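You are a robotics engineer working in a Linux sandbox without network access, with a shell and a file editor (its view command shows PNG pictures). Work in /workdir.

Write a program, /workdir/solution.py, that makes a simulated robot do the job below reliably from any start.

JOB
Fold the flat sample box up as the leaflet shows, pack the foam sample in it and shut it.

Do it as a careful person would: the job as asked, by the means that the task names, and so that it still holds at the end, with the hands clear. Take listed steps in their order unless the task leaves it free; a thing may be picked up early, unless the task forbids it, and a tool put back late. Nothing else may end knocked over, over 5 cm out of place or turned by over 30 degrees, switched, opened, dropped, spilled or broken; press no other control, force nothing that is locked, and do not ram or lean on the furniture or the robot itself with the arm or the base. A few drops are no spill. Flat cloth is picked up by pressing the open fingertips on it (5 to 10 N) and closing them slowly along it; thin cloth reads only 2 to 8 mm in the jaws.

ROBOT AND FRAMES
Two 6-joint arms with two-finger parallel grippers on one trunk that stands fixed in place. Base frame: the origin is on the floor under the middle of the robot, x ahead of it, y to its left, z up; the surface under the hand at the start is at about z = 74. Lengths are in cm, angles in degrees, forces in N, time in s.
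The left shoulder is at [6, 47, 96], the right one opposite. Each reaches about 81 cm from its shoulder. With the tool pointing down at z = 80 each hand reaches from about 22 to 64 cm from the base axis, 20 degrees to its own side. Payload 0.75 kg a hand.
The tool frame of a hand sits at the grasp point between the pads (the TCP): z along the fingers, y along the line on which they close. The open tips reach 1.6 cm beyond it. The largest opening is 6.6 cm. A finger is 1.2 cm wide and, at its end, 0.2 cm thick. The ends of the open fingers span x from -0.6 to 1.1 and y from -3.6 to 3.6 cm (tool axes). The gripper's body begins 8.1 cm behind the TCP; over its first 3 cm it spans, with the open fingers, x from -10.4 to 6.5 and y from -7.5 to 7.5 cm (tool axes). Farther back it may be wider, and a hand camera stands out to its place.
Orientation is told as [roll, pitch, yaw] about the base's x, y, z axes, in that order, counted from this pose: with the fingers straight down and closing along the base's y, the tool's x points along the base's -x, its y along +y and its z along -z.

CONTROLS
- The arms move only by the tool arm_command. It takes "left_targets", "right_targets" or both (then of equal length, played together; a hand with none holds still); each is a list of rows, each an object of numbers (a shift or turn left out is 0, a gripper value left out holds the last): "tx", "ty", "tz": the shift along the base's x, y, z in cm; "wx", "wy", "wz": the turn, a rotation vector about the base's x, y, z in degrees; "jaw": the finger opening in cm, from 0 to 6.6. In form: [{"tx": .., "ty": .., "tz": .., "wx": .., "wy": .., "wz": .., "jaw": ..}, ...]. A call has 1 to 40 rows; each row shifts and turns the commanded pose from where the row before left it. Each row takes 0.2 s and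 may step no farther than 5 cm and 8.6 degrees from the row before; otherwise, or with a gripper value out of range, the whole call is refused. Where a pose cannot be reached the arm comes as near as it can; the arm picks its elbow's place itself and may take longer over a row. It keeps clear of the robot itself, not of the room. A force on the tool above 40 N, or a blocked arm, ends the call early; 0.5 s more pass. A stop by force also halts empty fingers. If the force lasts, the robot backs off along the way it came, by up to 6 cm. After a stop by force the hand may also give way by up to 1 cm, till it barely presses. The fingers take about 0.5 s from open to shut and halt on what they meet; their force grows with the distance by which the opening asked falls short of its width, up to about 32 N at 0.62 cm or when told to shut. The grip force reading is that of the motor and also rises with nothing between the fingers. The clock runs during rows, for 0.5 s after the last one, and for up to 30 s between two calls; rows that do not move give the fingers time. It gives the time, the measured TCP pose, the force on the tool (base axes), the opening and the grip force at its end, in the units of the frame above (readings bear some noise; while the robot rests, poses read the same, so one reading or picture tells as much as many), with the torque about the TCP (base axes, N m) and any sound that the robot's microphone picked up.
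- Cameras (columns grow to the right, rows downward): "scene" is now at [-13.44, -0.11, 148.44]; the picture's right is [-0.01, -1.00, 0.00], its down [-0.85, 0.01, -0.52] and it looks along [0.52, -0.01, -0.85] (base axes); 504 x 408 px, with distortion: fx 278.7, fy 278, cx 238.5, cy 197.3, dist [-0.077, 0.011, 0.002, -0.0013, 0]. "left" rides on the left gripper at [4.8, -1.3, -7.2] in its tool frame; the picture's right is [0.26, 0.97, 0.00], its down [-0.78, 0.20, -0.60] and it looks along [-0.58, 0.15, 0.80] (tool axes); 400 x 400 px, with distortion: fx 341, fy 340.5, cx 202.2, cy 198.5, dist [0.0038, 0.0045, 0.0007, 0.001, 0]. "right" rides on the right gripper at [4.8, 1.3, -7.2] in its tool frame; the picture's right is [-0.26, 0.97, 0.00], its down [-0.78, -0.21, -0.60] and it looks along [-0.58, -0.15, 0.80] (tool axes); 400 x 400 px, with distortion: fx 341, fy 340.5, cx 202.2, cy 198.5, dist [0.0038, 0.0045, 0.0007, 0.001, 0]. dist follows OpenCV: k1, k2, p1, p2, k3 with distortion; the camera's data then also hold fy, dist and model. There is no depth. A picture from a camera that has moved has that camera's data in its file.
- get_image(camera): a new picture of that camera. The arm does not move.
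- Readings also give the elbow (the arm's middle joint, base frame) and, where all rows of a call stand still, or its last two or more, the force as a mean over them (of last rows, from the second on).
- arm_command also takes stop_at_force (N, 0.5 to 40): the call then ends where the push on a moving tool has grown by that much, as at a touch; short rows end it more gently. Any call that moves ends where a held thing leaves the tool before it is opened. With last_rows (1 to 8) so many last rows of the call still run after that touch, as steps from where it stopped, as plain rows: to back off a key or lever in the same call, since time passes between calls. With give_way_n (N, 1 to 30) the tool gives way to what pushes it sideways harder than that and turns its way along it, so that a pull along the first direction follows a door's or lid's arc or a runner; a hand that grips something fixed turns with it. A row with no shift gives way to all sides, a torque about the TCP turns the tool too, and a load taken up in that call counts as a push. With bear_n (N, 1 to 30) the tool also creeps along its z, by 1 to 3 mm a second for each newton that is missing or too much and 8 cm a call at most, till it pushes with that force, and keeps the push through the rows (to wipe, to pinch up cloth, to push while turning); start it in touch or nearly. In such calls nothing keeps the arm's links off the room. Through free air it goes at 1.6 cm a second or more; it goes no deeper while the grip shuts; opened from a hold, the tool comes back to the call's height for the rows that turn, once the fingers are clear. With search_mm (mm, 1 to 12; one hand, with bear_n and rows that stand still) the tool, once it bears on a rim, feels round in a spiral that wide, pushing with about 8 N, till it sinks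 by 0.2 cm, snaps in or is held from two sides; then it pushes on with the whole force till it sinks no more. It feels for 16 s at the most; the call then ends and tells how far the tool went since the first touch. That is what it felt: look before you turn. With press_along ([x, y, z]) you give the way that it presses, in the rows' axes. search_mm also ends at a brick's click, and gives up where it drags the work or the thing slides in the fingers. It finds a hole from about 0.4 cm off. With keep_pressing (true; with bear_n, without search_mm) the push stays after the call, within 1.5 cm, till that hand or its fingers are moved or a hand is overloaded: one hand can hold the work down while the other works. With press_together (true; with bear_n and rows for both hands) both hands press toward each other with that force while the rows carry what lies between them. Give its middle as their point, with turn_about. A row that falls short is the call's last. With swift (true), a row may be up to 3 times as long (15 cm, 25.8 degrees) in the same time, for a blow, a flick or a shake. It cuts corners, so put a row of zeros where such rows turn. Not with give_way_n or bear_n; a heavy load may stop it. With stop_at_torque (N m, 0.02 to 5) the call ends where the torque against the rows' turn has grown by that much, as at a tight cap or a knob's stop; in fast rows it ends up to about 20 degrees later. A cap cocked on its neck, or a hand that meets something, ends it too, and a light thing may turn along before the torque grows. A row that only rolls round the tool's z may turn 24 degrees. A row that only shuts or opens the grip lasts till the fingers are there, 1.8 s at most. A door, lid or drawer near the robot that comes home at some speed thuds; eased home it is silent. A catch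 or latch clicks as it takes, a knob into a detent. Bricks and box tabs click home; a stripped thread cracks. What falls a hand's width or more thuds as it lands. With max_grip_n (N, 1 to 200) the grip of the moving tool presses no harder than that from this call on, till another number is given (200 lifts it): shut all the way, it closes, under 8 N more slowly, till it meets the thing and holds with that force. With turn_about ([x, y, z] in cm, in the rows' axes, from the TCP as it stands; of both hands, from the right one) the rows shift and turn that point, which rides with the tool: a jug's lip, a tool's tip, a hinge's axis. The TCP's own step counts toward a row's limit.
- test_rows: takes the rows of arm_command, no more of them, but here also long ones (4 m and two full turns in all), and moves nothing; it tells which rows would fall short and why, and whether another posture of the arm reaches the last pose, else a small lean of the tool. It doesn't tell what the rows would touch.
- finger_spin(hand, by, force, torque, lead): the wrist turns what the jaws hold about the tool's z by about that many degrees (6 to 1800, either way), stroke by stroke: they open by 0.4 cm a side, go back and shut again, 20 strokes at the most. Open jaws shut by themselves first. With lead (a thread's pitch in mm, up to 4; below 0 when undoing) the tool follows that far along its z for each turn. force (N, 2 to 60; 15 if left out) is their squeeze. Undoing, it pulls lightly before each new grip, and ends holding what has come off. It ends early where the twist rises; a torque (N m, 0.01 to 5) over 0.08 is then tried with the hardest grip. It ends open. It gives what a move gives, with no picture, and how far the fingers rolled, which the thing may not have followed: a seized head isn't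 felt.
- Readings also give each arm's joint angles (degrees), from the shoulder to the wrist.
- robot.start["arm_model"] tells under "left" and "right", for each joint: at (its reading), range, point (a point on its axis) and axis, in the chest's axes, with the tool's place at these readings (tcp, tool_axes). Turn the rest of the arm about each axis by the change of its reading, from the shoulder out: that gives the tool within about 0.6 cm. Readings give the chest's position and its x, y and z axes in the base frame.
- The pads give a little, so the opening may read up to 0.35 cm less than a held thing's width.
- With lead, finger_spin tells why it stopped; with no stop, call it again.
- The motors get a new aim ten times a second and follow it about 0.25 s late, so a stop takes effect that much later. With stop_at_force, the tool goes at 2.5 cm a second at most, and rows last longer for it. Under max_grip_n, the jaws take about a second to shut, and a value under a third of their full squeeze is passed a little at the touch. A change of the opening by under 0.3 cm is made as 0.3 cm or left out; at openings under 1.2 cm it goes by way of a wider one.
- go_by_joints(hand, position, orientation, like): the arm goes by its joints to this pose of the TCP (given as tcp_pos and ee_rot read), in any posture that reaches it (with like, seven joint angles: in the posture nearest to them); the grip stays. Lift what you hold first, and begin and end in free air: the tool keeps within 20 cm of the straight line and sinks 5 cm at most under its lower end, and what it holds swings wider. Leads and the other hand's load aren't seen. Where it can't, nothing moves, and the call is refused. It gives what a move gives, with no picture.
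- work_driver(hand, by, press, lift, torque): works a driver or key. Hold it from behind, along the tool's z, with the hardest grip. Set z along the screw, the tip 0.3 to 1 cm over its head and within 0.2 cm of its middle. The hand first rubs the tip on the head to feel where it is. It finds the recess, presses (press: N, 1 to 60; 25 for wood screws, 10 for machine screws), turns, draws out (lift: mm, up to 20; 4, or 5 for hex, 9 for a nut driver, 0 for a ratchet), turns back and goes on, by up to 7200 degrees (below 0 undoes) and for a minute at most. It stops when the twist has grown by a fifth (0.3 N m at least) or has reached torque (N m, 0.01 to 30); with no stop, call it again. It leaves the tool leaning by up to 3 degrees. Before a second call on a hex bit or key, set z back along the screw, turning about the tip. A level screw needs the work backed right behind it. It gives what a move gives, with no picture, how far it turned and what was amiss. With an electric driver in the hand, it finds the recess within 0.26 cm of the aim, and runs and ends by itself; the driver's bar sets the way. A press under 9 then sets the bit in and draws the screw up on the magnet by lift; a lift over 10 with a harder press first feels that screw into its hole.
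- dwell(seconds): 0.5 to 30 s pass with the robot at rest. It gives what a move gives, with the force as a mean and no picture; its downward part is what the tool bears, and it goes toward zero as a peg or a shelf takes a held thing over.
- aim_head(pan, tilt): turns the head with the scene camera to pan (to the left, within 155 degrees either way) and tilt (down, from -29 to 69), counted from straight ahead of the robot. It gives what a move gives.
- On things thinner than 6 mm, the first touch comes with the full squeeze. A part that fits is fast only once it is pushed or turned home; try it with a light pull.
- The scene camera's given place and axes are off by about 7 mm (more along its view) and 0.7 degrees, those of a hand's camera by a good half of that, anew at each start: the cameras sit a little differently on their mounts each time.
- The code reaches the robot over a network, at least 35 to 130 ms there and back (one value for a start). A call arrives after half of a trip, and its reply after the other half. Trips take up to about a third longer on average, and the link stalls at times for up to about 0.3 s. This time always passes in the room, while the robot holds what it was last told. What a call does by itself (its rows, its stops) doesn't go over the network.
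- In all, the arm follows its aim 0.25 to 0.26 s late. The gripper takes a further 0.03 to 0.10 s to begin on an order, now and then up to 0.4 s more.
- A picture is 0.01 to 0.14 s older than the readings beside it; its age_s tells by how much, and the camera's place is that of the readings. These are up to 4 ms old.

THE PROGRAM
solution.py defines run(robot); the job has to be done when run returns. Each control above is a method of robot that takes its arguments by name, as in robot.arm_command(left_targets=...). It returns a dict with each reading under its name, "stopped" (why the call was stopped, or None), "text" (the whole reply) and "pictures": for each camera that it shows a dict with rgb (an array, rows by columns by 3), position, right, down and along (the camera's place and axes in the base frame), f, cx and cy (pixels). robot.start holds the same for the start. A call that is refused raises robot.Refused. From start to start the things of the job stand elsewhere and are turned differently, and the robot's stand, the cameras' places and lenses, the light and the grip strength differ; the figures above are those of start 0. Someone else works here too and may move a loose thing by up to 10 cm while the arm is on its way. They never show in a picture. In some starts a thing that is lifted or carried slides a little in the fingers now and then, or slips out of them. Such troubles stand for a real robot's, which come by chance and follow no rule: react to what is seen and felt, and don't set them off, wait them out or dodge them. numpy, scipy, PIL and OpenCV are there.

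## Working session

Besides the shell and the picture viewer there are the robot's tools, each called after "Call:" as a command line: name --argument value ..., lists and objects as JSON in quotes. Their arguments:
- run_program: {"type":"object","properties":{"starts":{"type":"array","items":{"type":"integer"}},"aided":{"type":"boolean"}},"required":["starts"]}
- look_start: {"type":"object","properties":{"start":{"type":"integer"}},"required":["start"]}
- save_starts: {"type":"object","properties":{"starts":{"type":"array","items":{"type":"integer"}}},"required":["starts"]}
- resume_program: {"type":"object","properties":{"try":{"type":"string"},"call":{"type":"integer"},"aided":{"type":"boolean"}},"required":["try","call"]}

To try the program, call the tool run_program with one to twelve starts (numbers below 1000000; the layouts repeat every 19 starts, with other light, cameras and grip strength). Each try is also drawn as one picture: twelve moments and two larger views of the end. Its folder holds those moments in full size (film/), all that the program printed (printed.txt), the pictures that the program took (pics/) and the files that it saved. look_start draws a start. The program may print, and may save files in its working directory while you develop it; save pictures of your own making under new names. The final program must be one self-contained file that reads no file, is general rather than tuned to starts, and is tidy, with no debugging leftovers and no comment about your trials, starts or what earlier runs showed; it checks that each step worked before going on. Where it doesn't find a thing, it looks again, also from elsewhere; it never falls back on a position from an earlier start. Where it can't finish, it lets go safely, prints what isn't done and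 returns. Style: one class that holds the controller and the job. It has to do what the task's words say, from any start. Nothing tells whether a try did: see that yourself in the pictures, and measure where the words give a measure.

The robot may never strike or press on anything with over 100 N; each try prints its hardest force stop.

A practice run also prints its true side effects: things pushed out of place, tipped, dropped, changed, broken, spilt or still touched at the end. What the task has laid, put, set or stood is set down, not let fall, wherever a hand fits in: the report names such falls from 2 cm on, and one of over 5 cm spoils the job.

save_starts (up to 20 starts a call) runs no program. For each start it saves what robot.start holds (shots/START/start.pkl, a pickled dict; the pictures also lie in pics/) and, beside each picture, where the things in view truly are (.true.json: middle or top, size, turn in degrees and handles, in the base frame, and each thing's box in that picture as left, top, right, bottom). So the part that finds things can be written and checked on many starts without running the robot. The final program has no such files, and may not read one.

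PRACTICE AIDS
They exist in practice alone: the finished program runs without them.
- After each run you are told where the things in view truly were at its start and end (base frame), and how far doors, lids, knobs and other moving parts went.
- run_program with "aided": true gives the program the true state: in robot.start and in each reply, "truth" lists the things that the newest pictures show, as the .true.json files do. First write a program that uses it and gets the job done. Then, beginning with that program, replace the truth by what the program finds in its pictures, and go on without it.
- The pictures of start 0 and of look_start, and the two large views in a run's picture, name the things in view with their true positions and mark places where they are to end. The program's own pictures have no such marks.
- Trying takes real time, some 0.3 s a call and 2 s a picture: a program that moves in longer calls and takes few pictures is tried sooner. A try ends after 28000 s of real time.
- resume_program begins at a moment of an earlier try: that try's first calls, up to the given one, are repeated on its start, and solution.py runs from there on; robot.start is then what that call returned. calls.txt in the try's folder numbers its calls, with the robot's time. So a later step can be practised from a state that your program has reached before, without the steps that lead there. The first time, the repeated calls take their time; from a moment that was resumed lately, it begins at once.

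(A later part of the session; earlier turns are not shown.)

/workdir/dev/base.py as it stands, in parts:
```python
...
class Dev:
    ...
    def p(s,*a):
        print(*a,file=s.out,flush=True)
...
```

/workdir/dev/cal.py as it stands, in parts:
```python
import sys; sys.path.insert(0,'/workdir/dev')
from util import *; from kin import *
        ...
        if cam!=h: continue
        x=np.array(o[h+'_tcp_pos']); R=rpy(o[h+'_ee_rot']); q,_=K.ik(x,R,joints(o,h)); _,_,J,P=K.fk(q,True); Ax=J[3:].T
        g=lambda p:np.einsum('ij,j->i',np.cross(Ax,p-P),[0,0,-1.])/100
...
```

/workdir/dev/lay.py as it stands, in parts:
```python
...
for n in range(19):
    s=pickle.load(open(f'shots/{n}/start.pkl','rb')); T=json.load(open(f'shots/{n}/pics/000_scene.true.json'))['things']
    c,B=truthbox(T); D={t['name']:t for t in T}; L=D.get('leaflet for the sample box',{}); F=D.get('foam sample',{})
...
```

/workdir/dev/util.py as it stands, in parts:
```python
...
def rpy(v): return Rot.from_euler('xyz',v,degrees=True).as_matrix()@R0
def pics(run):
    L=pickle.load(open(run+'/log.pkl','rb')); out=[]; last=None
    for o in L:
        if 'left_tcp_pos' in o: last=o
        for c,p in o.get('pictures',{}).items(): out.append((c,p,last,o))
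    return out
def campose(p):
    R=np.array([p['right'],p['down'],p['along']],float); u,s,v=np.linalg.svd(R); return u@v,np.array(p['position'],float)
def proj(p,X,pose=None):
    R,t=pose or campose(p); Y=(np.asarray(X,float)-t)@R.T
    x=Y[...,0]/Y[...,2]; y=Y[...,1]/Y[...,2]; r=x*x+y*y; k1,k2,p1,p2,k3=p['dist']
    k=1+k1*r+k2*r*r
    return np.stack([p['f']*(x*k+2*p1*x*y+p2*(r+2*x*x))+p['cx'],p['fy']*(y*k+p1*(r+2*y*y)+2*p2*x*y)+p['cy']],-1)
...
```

View /tmp/a.png

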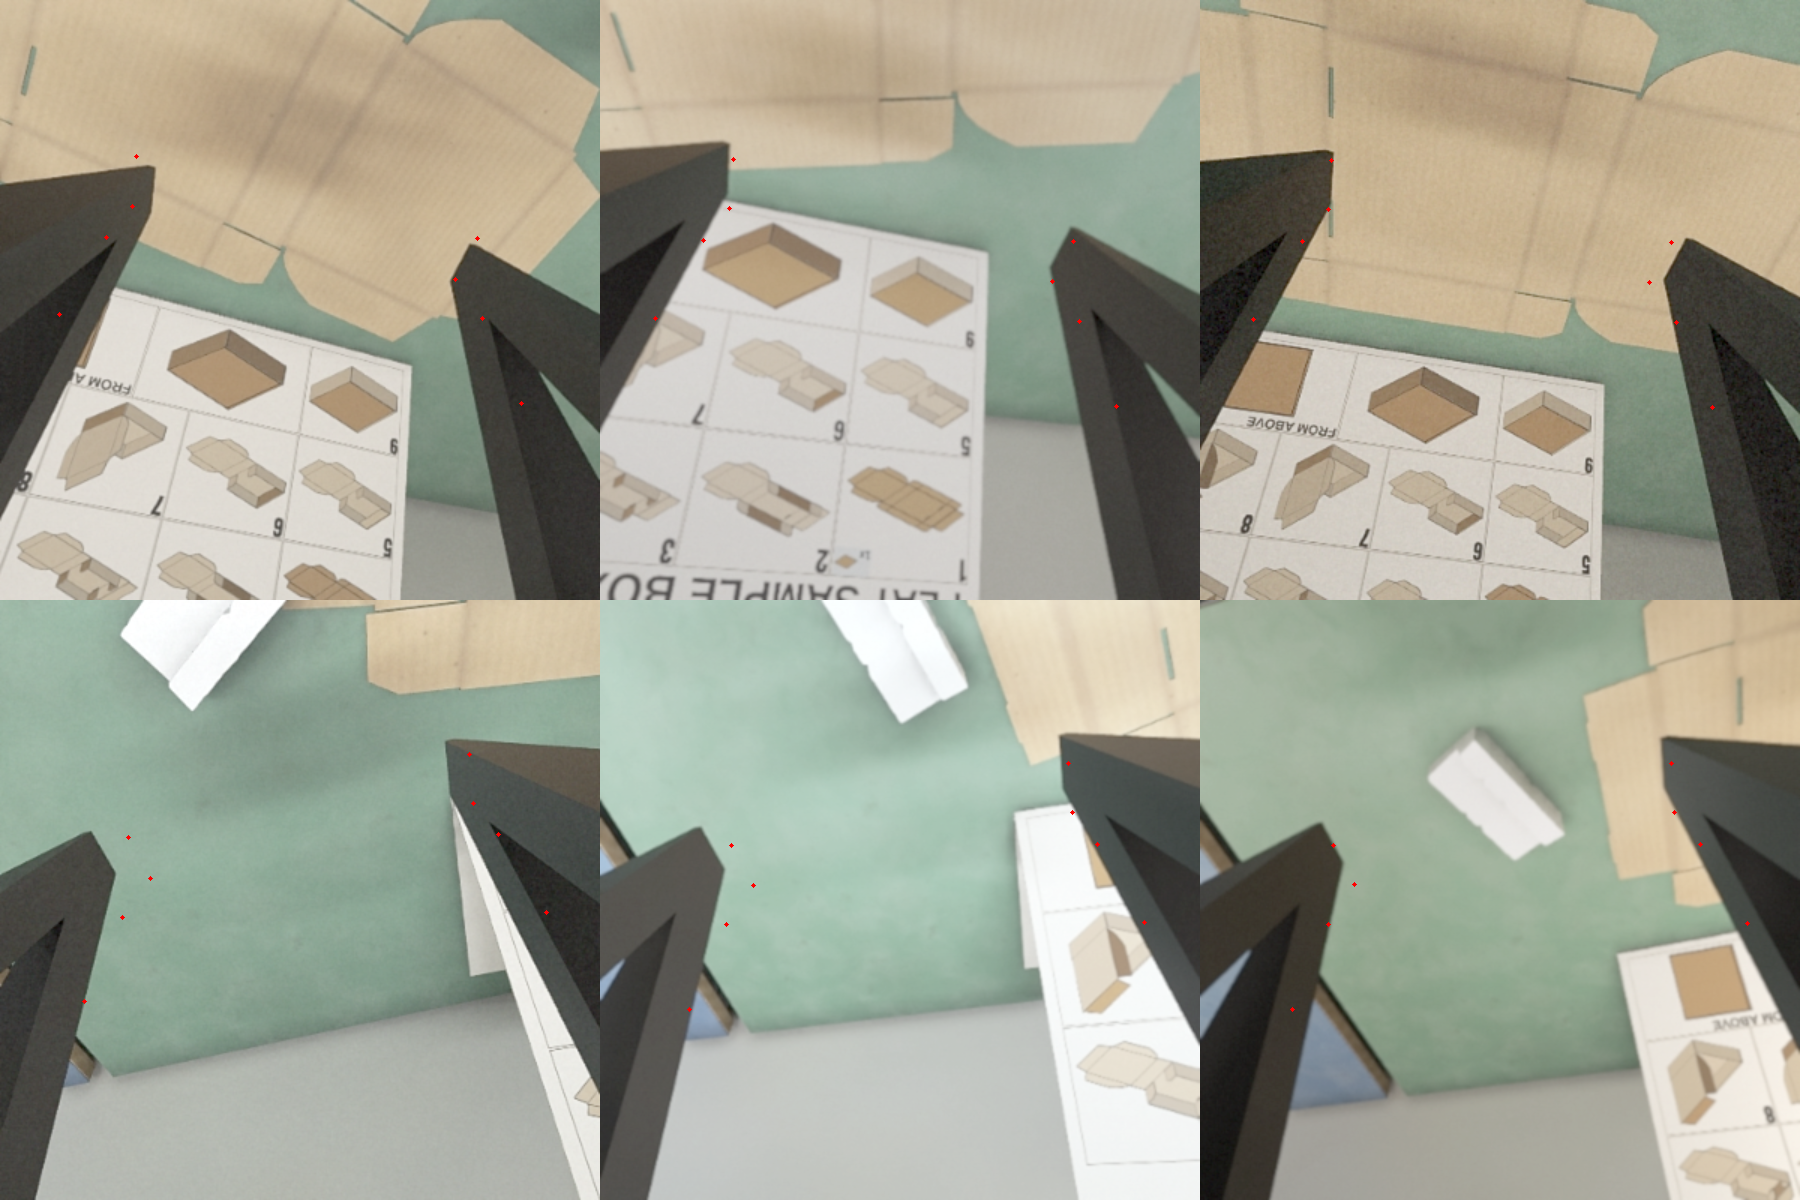

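```bash
cd /workdir; cat > dev/fing.py <<'E'
import sys; sys.path.insert(0,'/workdir/dev')
from util import *
from scipy.ndimage import map_coordinates, distance_transform_edt as edt
from scipy.optimize import least_squares
D=[]
for h,sg in (('left',1),('right',-1)):
  for n in range(19):
    s=pickle.load(open(f'shots/{n}/start.pkl','rb')); p=s['pictures'][h]; R=rpy(s[h+'_ee_rot']); x=np.array(s[h+'_tcp_pos'])
    g=cv2.GaussianBlur(p['rgb'].max(2),(0,0),.8); m=(g<0.5*np.median(g[:200])).astype('u1'); m=cv2.morphologyEx(m,cv2.MORPH_OPEN,np.ones((3,3)))
    k,l,st,_=cv2.connectedComponentsWithStats(m); m=np.isin(l,[i for i in range(1,k) if st[i,4]>4000])
    from scipy.ndimage import binary_fill_holes
    sd=np.where(m,.5-edt(m),edt(~m)-.5); Rc,tc=campose(p); D.append((p,sd,Rc@R,np.array([4.8,-1.3*sg,-7.2]),R.T@(tc-x),sg))
print('given',np.array([d[4]*[1,d[5],1] for d in D]).mean(0),np.array([d[4]*[1,d[5],1] for d in D]).std(0)); print(np.mean([d[2] for d in D[:19]],0).round(4).tolist(),np.std([d[2] for d in D[:19]],0).max())
np.set_printoptions(precision=3); print(np.mean([d[2] for d in D[:19]],0),np.mean([d[2] for d in D[19:]],0))
def pts(g):
    a,b,s1,s2,th=g; P=[]
    for y in (1,-1):
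        P+=[(a+(b-a)*f,3.3*y,1.6) for f in np.linspace(.15,.85,6)]
        P+=[(b+s1*d,3.3*y,1.6-d) for d in np.linspace(.3,3,8)]
        P+=[(a-s2*d,(3.3+th+.364*d)*y,1.6-d) for d in np.linspace(.3,1.7,6)]
    return np.array(P)
def res1(d,g,z):
    u=proj(d[0],pts(g),(Rot.from_rotvec(z[:3]).as_matrix()@d[2],d[3]+z[3:])); return np.r_[map_coordinates(d[1],u.T[::-1],order=1,mode='nearest'),z/([.007]*3+[.35]*3)*.5]
g=np.array([-.3,.8,.37,.37,.2]); Z=np.zeros((38,6))
for i,d in enumerate(D): Z[i]=least_squares(lambda z:res1(d,g,z),Z[i],loss='soft_l1',x_scale=[.01]*3+[.3]*3).x
s=least_squares(lambda v:np.concatenate([res1(d,v[:5],z) for d,z in zip(D,v[5:].reshape(-1,6))]),np.r_[g,Z.ravel()],loss='soft_l1',x_scale='jac',max_nfev=25)
g=s.x[:5]; Z=s.x[5:].reshape(-1,6); print(g,np.degrees(Z[:,:3]).std(0),Z[:,3:].mean(0),Z[:,3:].std(0))
print(np.median(abs(s.fun.reshape(38,-1)[:,:40]),1)); print(np.median(s.fun.reshape(38,-1)[:,:40],0))
print(Z[[4,13,23,32]]); print(np.corrcoef(Z[:,3],[d[4][0] for d in D]))
E
time python3 dev/fing.py; python3 dev/cal.py 009_start4 009_start13 | grep -E "^009|^   0"
```

```text
given [ 4.81 -1.29 -7.17] [0.07 0.06 0.03]
[[0.2558, 0.9667, -0.0003], [-0.776, 0.2052, -0.5964], [-0.5765, 0.1528, 0.8027]] 0.0008279369579960287
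[[ 0.256  0.967 -0.   ]
 [-0.776  0.205 -0.596]
 [-0.577  0.153  0.803]] [[-0.256  0.967  0.   ]
 [-0.776 -0.206 -0.596]
 [-0.576 -0.153  0.803]]
[ 0.352  0.883  0.339  0.826 -0.268] [0.807 0.849 0.579] [-0.002 -0.013 -0.119] [0.242 0.283 0.356]
[0.523 0.437 0.498 0.384 0.47  0.491 0.546 0.381 0.623 0.482 0.497 0.572 0.54  0.516 0.448 0.458 0.332 0.624 0.542 0.375 0.396 0.602 0.495 0.506 0.579 0.417 0.395 0.455 0.549 0.421 0.431 0.338 0.366
 0.416 0.595 0.491 0.556 0.466]
[-0.118 -0.085 -0.185 -0.115 -0.107 -0.095  0.143 -0.15  -0.245 -0.112  0.172  0.238  0.313 -0.152  1.541  0.379 -0.079 -0.426 -0.757 -1.261 -0.12  -0.125 -0.141 -0.177 -0.141 -0.011 -0.049 -0.2
  0.011  0.04   0.209  0.027  0.285 -0.256  0.993  0.306  0.053 -0.524 -0.87  -1.877]
[[ 0.009  0.005  0.005 -0.273 -0.034  0.07 ]
 [ 0.007 -0.001  0.006 -0.244  0.305  0.354]
 [-0.029 -0.022 -0.007  0.475 -0.138 -0.89 ]
 [-0.031 -0.043 -0.013  0.236 -0.318 -0.069]]
[[ 1.    -0.179]
 [-0.179  1.   ]]
009_start4 left 20 raw rms [1.39 0.86 1.93 0.32 0.38 0.24]
   0 rms [0.08 0.09 0.06 0.04 0.03 0.05] off [-0.49 -0.19  0.24  1.58 -0.33  0.7 ] mount [ 0.29 -0.26 -0.23] [-0.42 -0.16  0.1 ]
009_start4 right 20 raw rms [1.03 4.76 2.1  0.4  1.77 0.71]
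   0 rms [0.35 0.24 0.21 0.12 0.11 0.12] off [-1.5   0.33 -1.22  2.4   4.38  1.56] mount [-0.19  0.11  0.05] [ 0.89  0.15 -0.88]
009_start13 left 20 raw rms [2.88 2.38 3.72 0.82 0.62 0.5 ]
   0 rms [0.11 0.17 0.1  0.09 0.06 0.08] off [-1.93 -0.41  0.7   4.91 -0.37 -0.68] mount [ 0.28 -0.02  0.02] [-0.4   0.36  0.38]
009_start13 right 20 raw rms [2.28 1.84 3.31 0.45 0.21 0.76]
   0 rms [0.13 0.12 0.12 0.1  0.1  0.06] off [ 1.08  0.71 -0.85 -3.22  0.63 -0.79] mount [-0.11 -0.32 -0.26] [0.2  0.12 0.15]
real	0m24.199s
user	0m26.695s
sys	0m0.343s
```

```bash
cd /workdir; sed -i 's/(b+s1\*d,3.3\*y,1.6-d)/(a-s1*d,3.3*y,1.6-d)/; s/(a-s2\*d,(3.3+th+.364\*d)\*y,1.6-d)/(b+s2*d,(3.3+th+.364*d)*y,1.6-d)/' dev/fing.py; time python3 dev/fing.py | tail -12
```

```text
 [-0.576 -0.153  0.803]]
[-0.246  0.705  0.169  0.228  0.233] [0.348 2.043 0.345] [ 0.005 -0.003 -0.113] [0.288 0.435 0.344]
[0.154 0.321 0.549 0.256 0.302 0.26  0.235 0.211 0.282 0.183 0.236 0.284 0.275 0.215 0.22  0.321 0.172 0.189 0.216 0.23  0.264 0.285 0.225 0.182 0.158 0.189 0.198 0.201 0.176 0.217 0.274 0.149 0.214
 0.176 0.218 0.221 0.19  0.214]
[-0.106 -0.114 -0.176  0.004 -0.008  0.035  0.014  0.136  0.187  0.042  0.028  0.043  0.019  0.025  0.07   0.127 -0.018  0.032 -0.046 -0.017 -0.164 -0.053 -0.127 -0.046  0.087 -0.008  0.024  0.045
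  0.042  0.059  0.128  0.084 -0.001  0.101 -0.053  0.008 -0.007 -0.021  0.031  0.005]
[[ 0.005  0.034  0.002 -0.35   0.273 -0.001]
 [ 0.006  0.031  0.004 -0.294  0.618  0.324]
 [-0.017 -0.038  0.001  0.54  -0.277 -0.843]
 [-0.012 -0.047 -0.004  0.31  -0.312  0.028]]
[[ 1.    -0.198]
 [-0.198  1.   ]]
real	0m22.530s
user	0m25.022s
sys	0m0.276s
```

```bash
cd /workdir; sed -i 's/a,b,s1,s2,th=g; P=\[\]/a,b,s1,s2,th,y0,toe,t=g; P=[]/; s/(a+(b-a)\*f,3.3\*y,1.6)/(a+(b-a)*f,y0*y,1.6)/; s/(a-s1\*d,3.3\*y,1.6-d)/(a-s1*d,(y0+toe*d)*y,1.6-d)/; s/(3.3+th+.364\*d)/(y0+th+t*d)/; s/g=np.array(\[-.3,.8,.37,.37,.2\])/g=np.array([-.3,.8,.2,.2,.2,3.3,0,.364])/; s/v\[:5\]/v[:8]/; s/v\[5:\]/v[8:]/; s/s.x\[:5\]/s.x[:8]/; s/s.x\[5:\]/s.x[8:]/' dev/fing.py; time python3 dev/fing.py | tail -12
```

```text
 [-0.576 -0.153  0.803]]
[-0.514  0.491  0.316  0.224  0.249  3.503  0.074  0.372] [0.214 0.565 0.206] [ 0.005 -0.003 -0.619] [0.331 0.223 0.36 ]
[0.291 0.26  0.399 0.246 0.237 0.25  0.193 0.133 0.286 0.208 0.256 0.254 0.139 0.244 0.183 0.275 0.213 0.137 0.137 0.172 0.171 0.175 0.289 0.118 0.118 0.183 0.192 0.173 0.189 0.264 0.225 0.189 0.162
 0.147 0.208 0.166 0.139 0.166]
[-0.029  0.02  -0.061  0.066  0.071  0.13  -0.007 -0.016 -0.058 -0.032 -0.045  0.057  0.027  0.026  0.012  0.029  0.018 -0.017 -0.097 -0.076 -0.117  0.048 -0.083  0.03   0.121 -0.005  0.069  0.118
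  0.035  0.023  0.076  0.054 -0.051 -0.024 -0.057 -0.022 -0.009  0.073  0.011  0.035]
[[ 0.004  0.003 -0.005 -0.431 -0.141 -0.517]
 [ 0.006  0.011 -0.    -0.328  0.358 -0.203]
 [-0.007 -0.007  0.004  0.609  0.189 -1.359]
 [ 0.    -0.013 -0.002  0.357  0.179 -0.421]]
[[ 1.    -0.197]
 [-0.197  1.   ]]
real	0m33.045s
user	0m36.090s
sys	0m0.252s
```

```bash
cd /workdir; sed -i 's/a,b,s1,s2,th,y0,toe,t=g; P=\[\]/a,b,s1,s2,th,y0,toe,t=g; y0=3.3; P=[]/; s/max_nfev=25/max_nfev=40/' dev/fing.py; time python3 dev/fing.py | tail -12 | grep -v "^\[0\.\|^ 0\."
```

```text
 [-0.576 -0.153  0.803]]
[       -0.22          0.729         0.256         0.243         0.216 -58425498.89          0.044         0.313] [0.281 1.021 0.275] [ 0.004 -0.002 -0.093] [0.297 0.282 0.343]
[-0.021  0.076 -0.028  0.102  0.105  0.165 -0.023 -0.005 -0.061 -0.012  0.035 -0.074  0.054  0.03  -0.031  0.025 -0.074 -0.074 -0.032 -0.035 -0.114  0.034 -0.023  0.094  0.111 -0.006  0.036  0.072
  0.014 -0.036  0.038  0.009 -0.061  0.072 -0.036 -0.038  0.068  0.084  0.016  0.004]
[[ 0.008  0.015 -0.001 -0.359  0.059  0.024]
 [ 0.007  0.018  0.002 -0.299  0.483  0.317]
 [-0.01  -0.014 -0.     0.545  0.016 -0.807]
 [-0.001 -0.024 -0.005  0.337 -0.036  0.092]]
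[[ 1.    -0.204]
 [-0.204  1.   ]]
real	0m37.258s
user	0m41.554s
sys	0m0.264s
```

```bash
cd /workdir; python3 - <<'E'
s=open('dev/fing.py').read()
s=s.replace("a,b,s1,s2,th,y0,toe,t=g; y0=3.3; P=[]","a,b,s1,s2,th,y0,toe,t=g; P=[]")
s=s.replace("s=least_squares(lambda v:np.concatenate([res1(d,v[:8],z) for d,z in zip(D,v[8:].reshape(-1,6))]),np.r_[g,Z.ravel()],loss='soft_l1',x_scale='jac',max_nfev=40)",
"""def allres(v):
    r=np.array([res1(d,v[:8],z) for d,z in zip(D,v[8:].reshape(-1,6))]); r[:,:40]/=(1+r[:,:40]**2)**.25; r[:,40:]*=3
    return np.r_[r.ravel(),(v[5]-3.4)*100]
s=least_squares(allres,np.r_[g,Z.ravel()],x_scale='jac',max_nfev=40); s.fun=s.fun[:-1]""")
open('dev/fing.py','w').write(s)
E
time python3 dev/fing.py | tail -12 | grep -v "^\[0\.\|^ 0\."
```

```text
 [-0.576 -0.153  0.803]]
[-0.28   0.697  0.336  0.217  0.185  3.364  0.083  0.39 ] [0.071 0.1   0.163] [ 0.     0.001 -0.239] [0.323 0.22  0.338]
[-0.061 -0.019 -0.144  0.076  0.024  0.045 -0.168 -0.095 -0.064 -0.001 -0.016  0.008  0.037  0.111 -0.062 -0.03  -0.068  0.028 -0.124 -0.055 -0.104  0.03  -0.058  0.011  0.127 -0.071  0.021  0.103
  0.069 -0.018 -0.056 -0.035 -0.029  0.01   0.037 -0.056  0.026  0.067  0.03   0.041]
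[[ 0.003  0.002 -0.004 -0.417 -0.097 -0.145]
 [ 0.001  0.001 -0.001 -0.355  0.304  0.147]
 [-0.    -0.     0.002  0.619  0.231 -0.891]
 [-0.001 -0.002 -0.002  0.317  0.228 -0.049]]
[[ 1.    -0.207]
 [-0.207  1.   ]]
real	0m53.808s
user	0m59.066s
sys	0m0.296s
```

```bash
cd /workdir; sed -i 's/(v\[5\]-3.4)\*100/(v[5]-3.3)*3000/; s/g=np.array(\[-.3,.8,.2,.2,.2,3.3,0,.364\])/g=np.array([-.2,.78,.33,.22,.19,3.3,0.08,.39])/; s/max_nfev=40/max_nfev=15/' dev/fing.py; time python3 dev/fing.py | tail -12 | grep -v "^\[0\.\|^ 0\."
```

```text
 [-0.576 -0.153  0.803]]
[-0.184  0.776  0.35   0.222  0.197  3.3    0.091  0.373] [0.077 0.077 0.161] [ 0.     0.001 -0.065] [0.318 0.219 0.332]
[-0.077 -0.029 -0.073  0.058  0.047  0.067  0.022 -0.005 -0.031  0.055  0.013 -0.07  -0.065 -0.013 -0.014  0.043 -0.03   0.001 -0.15  -0.077 -0.121 -0.005 -0.13  -0.006  0.114 -0.125  0.111  0.083
  0.041 -0.095  0.079 -0.006  0.021  0.025 -0.009 -0.083  0.017  0.075  0.114  0.127]
[[ 0.002  0.001 -0.005 -0.406 -0.078  0.023]
 [ 0.001  0.001 -0.001 -0.342  0.317  0.311]
 [ 0.     0.     0.002  0.615  0.212 -0.717]
 [-0.001 -0.002 -0.002  0.307  0.203  0.12 ]]
[[ 1.   -0.21]
 [-0.21  1.  ]]
real	0m28.784s
user	0m30.660s
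sys	0m0.341s
```

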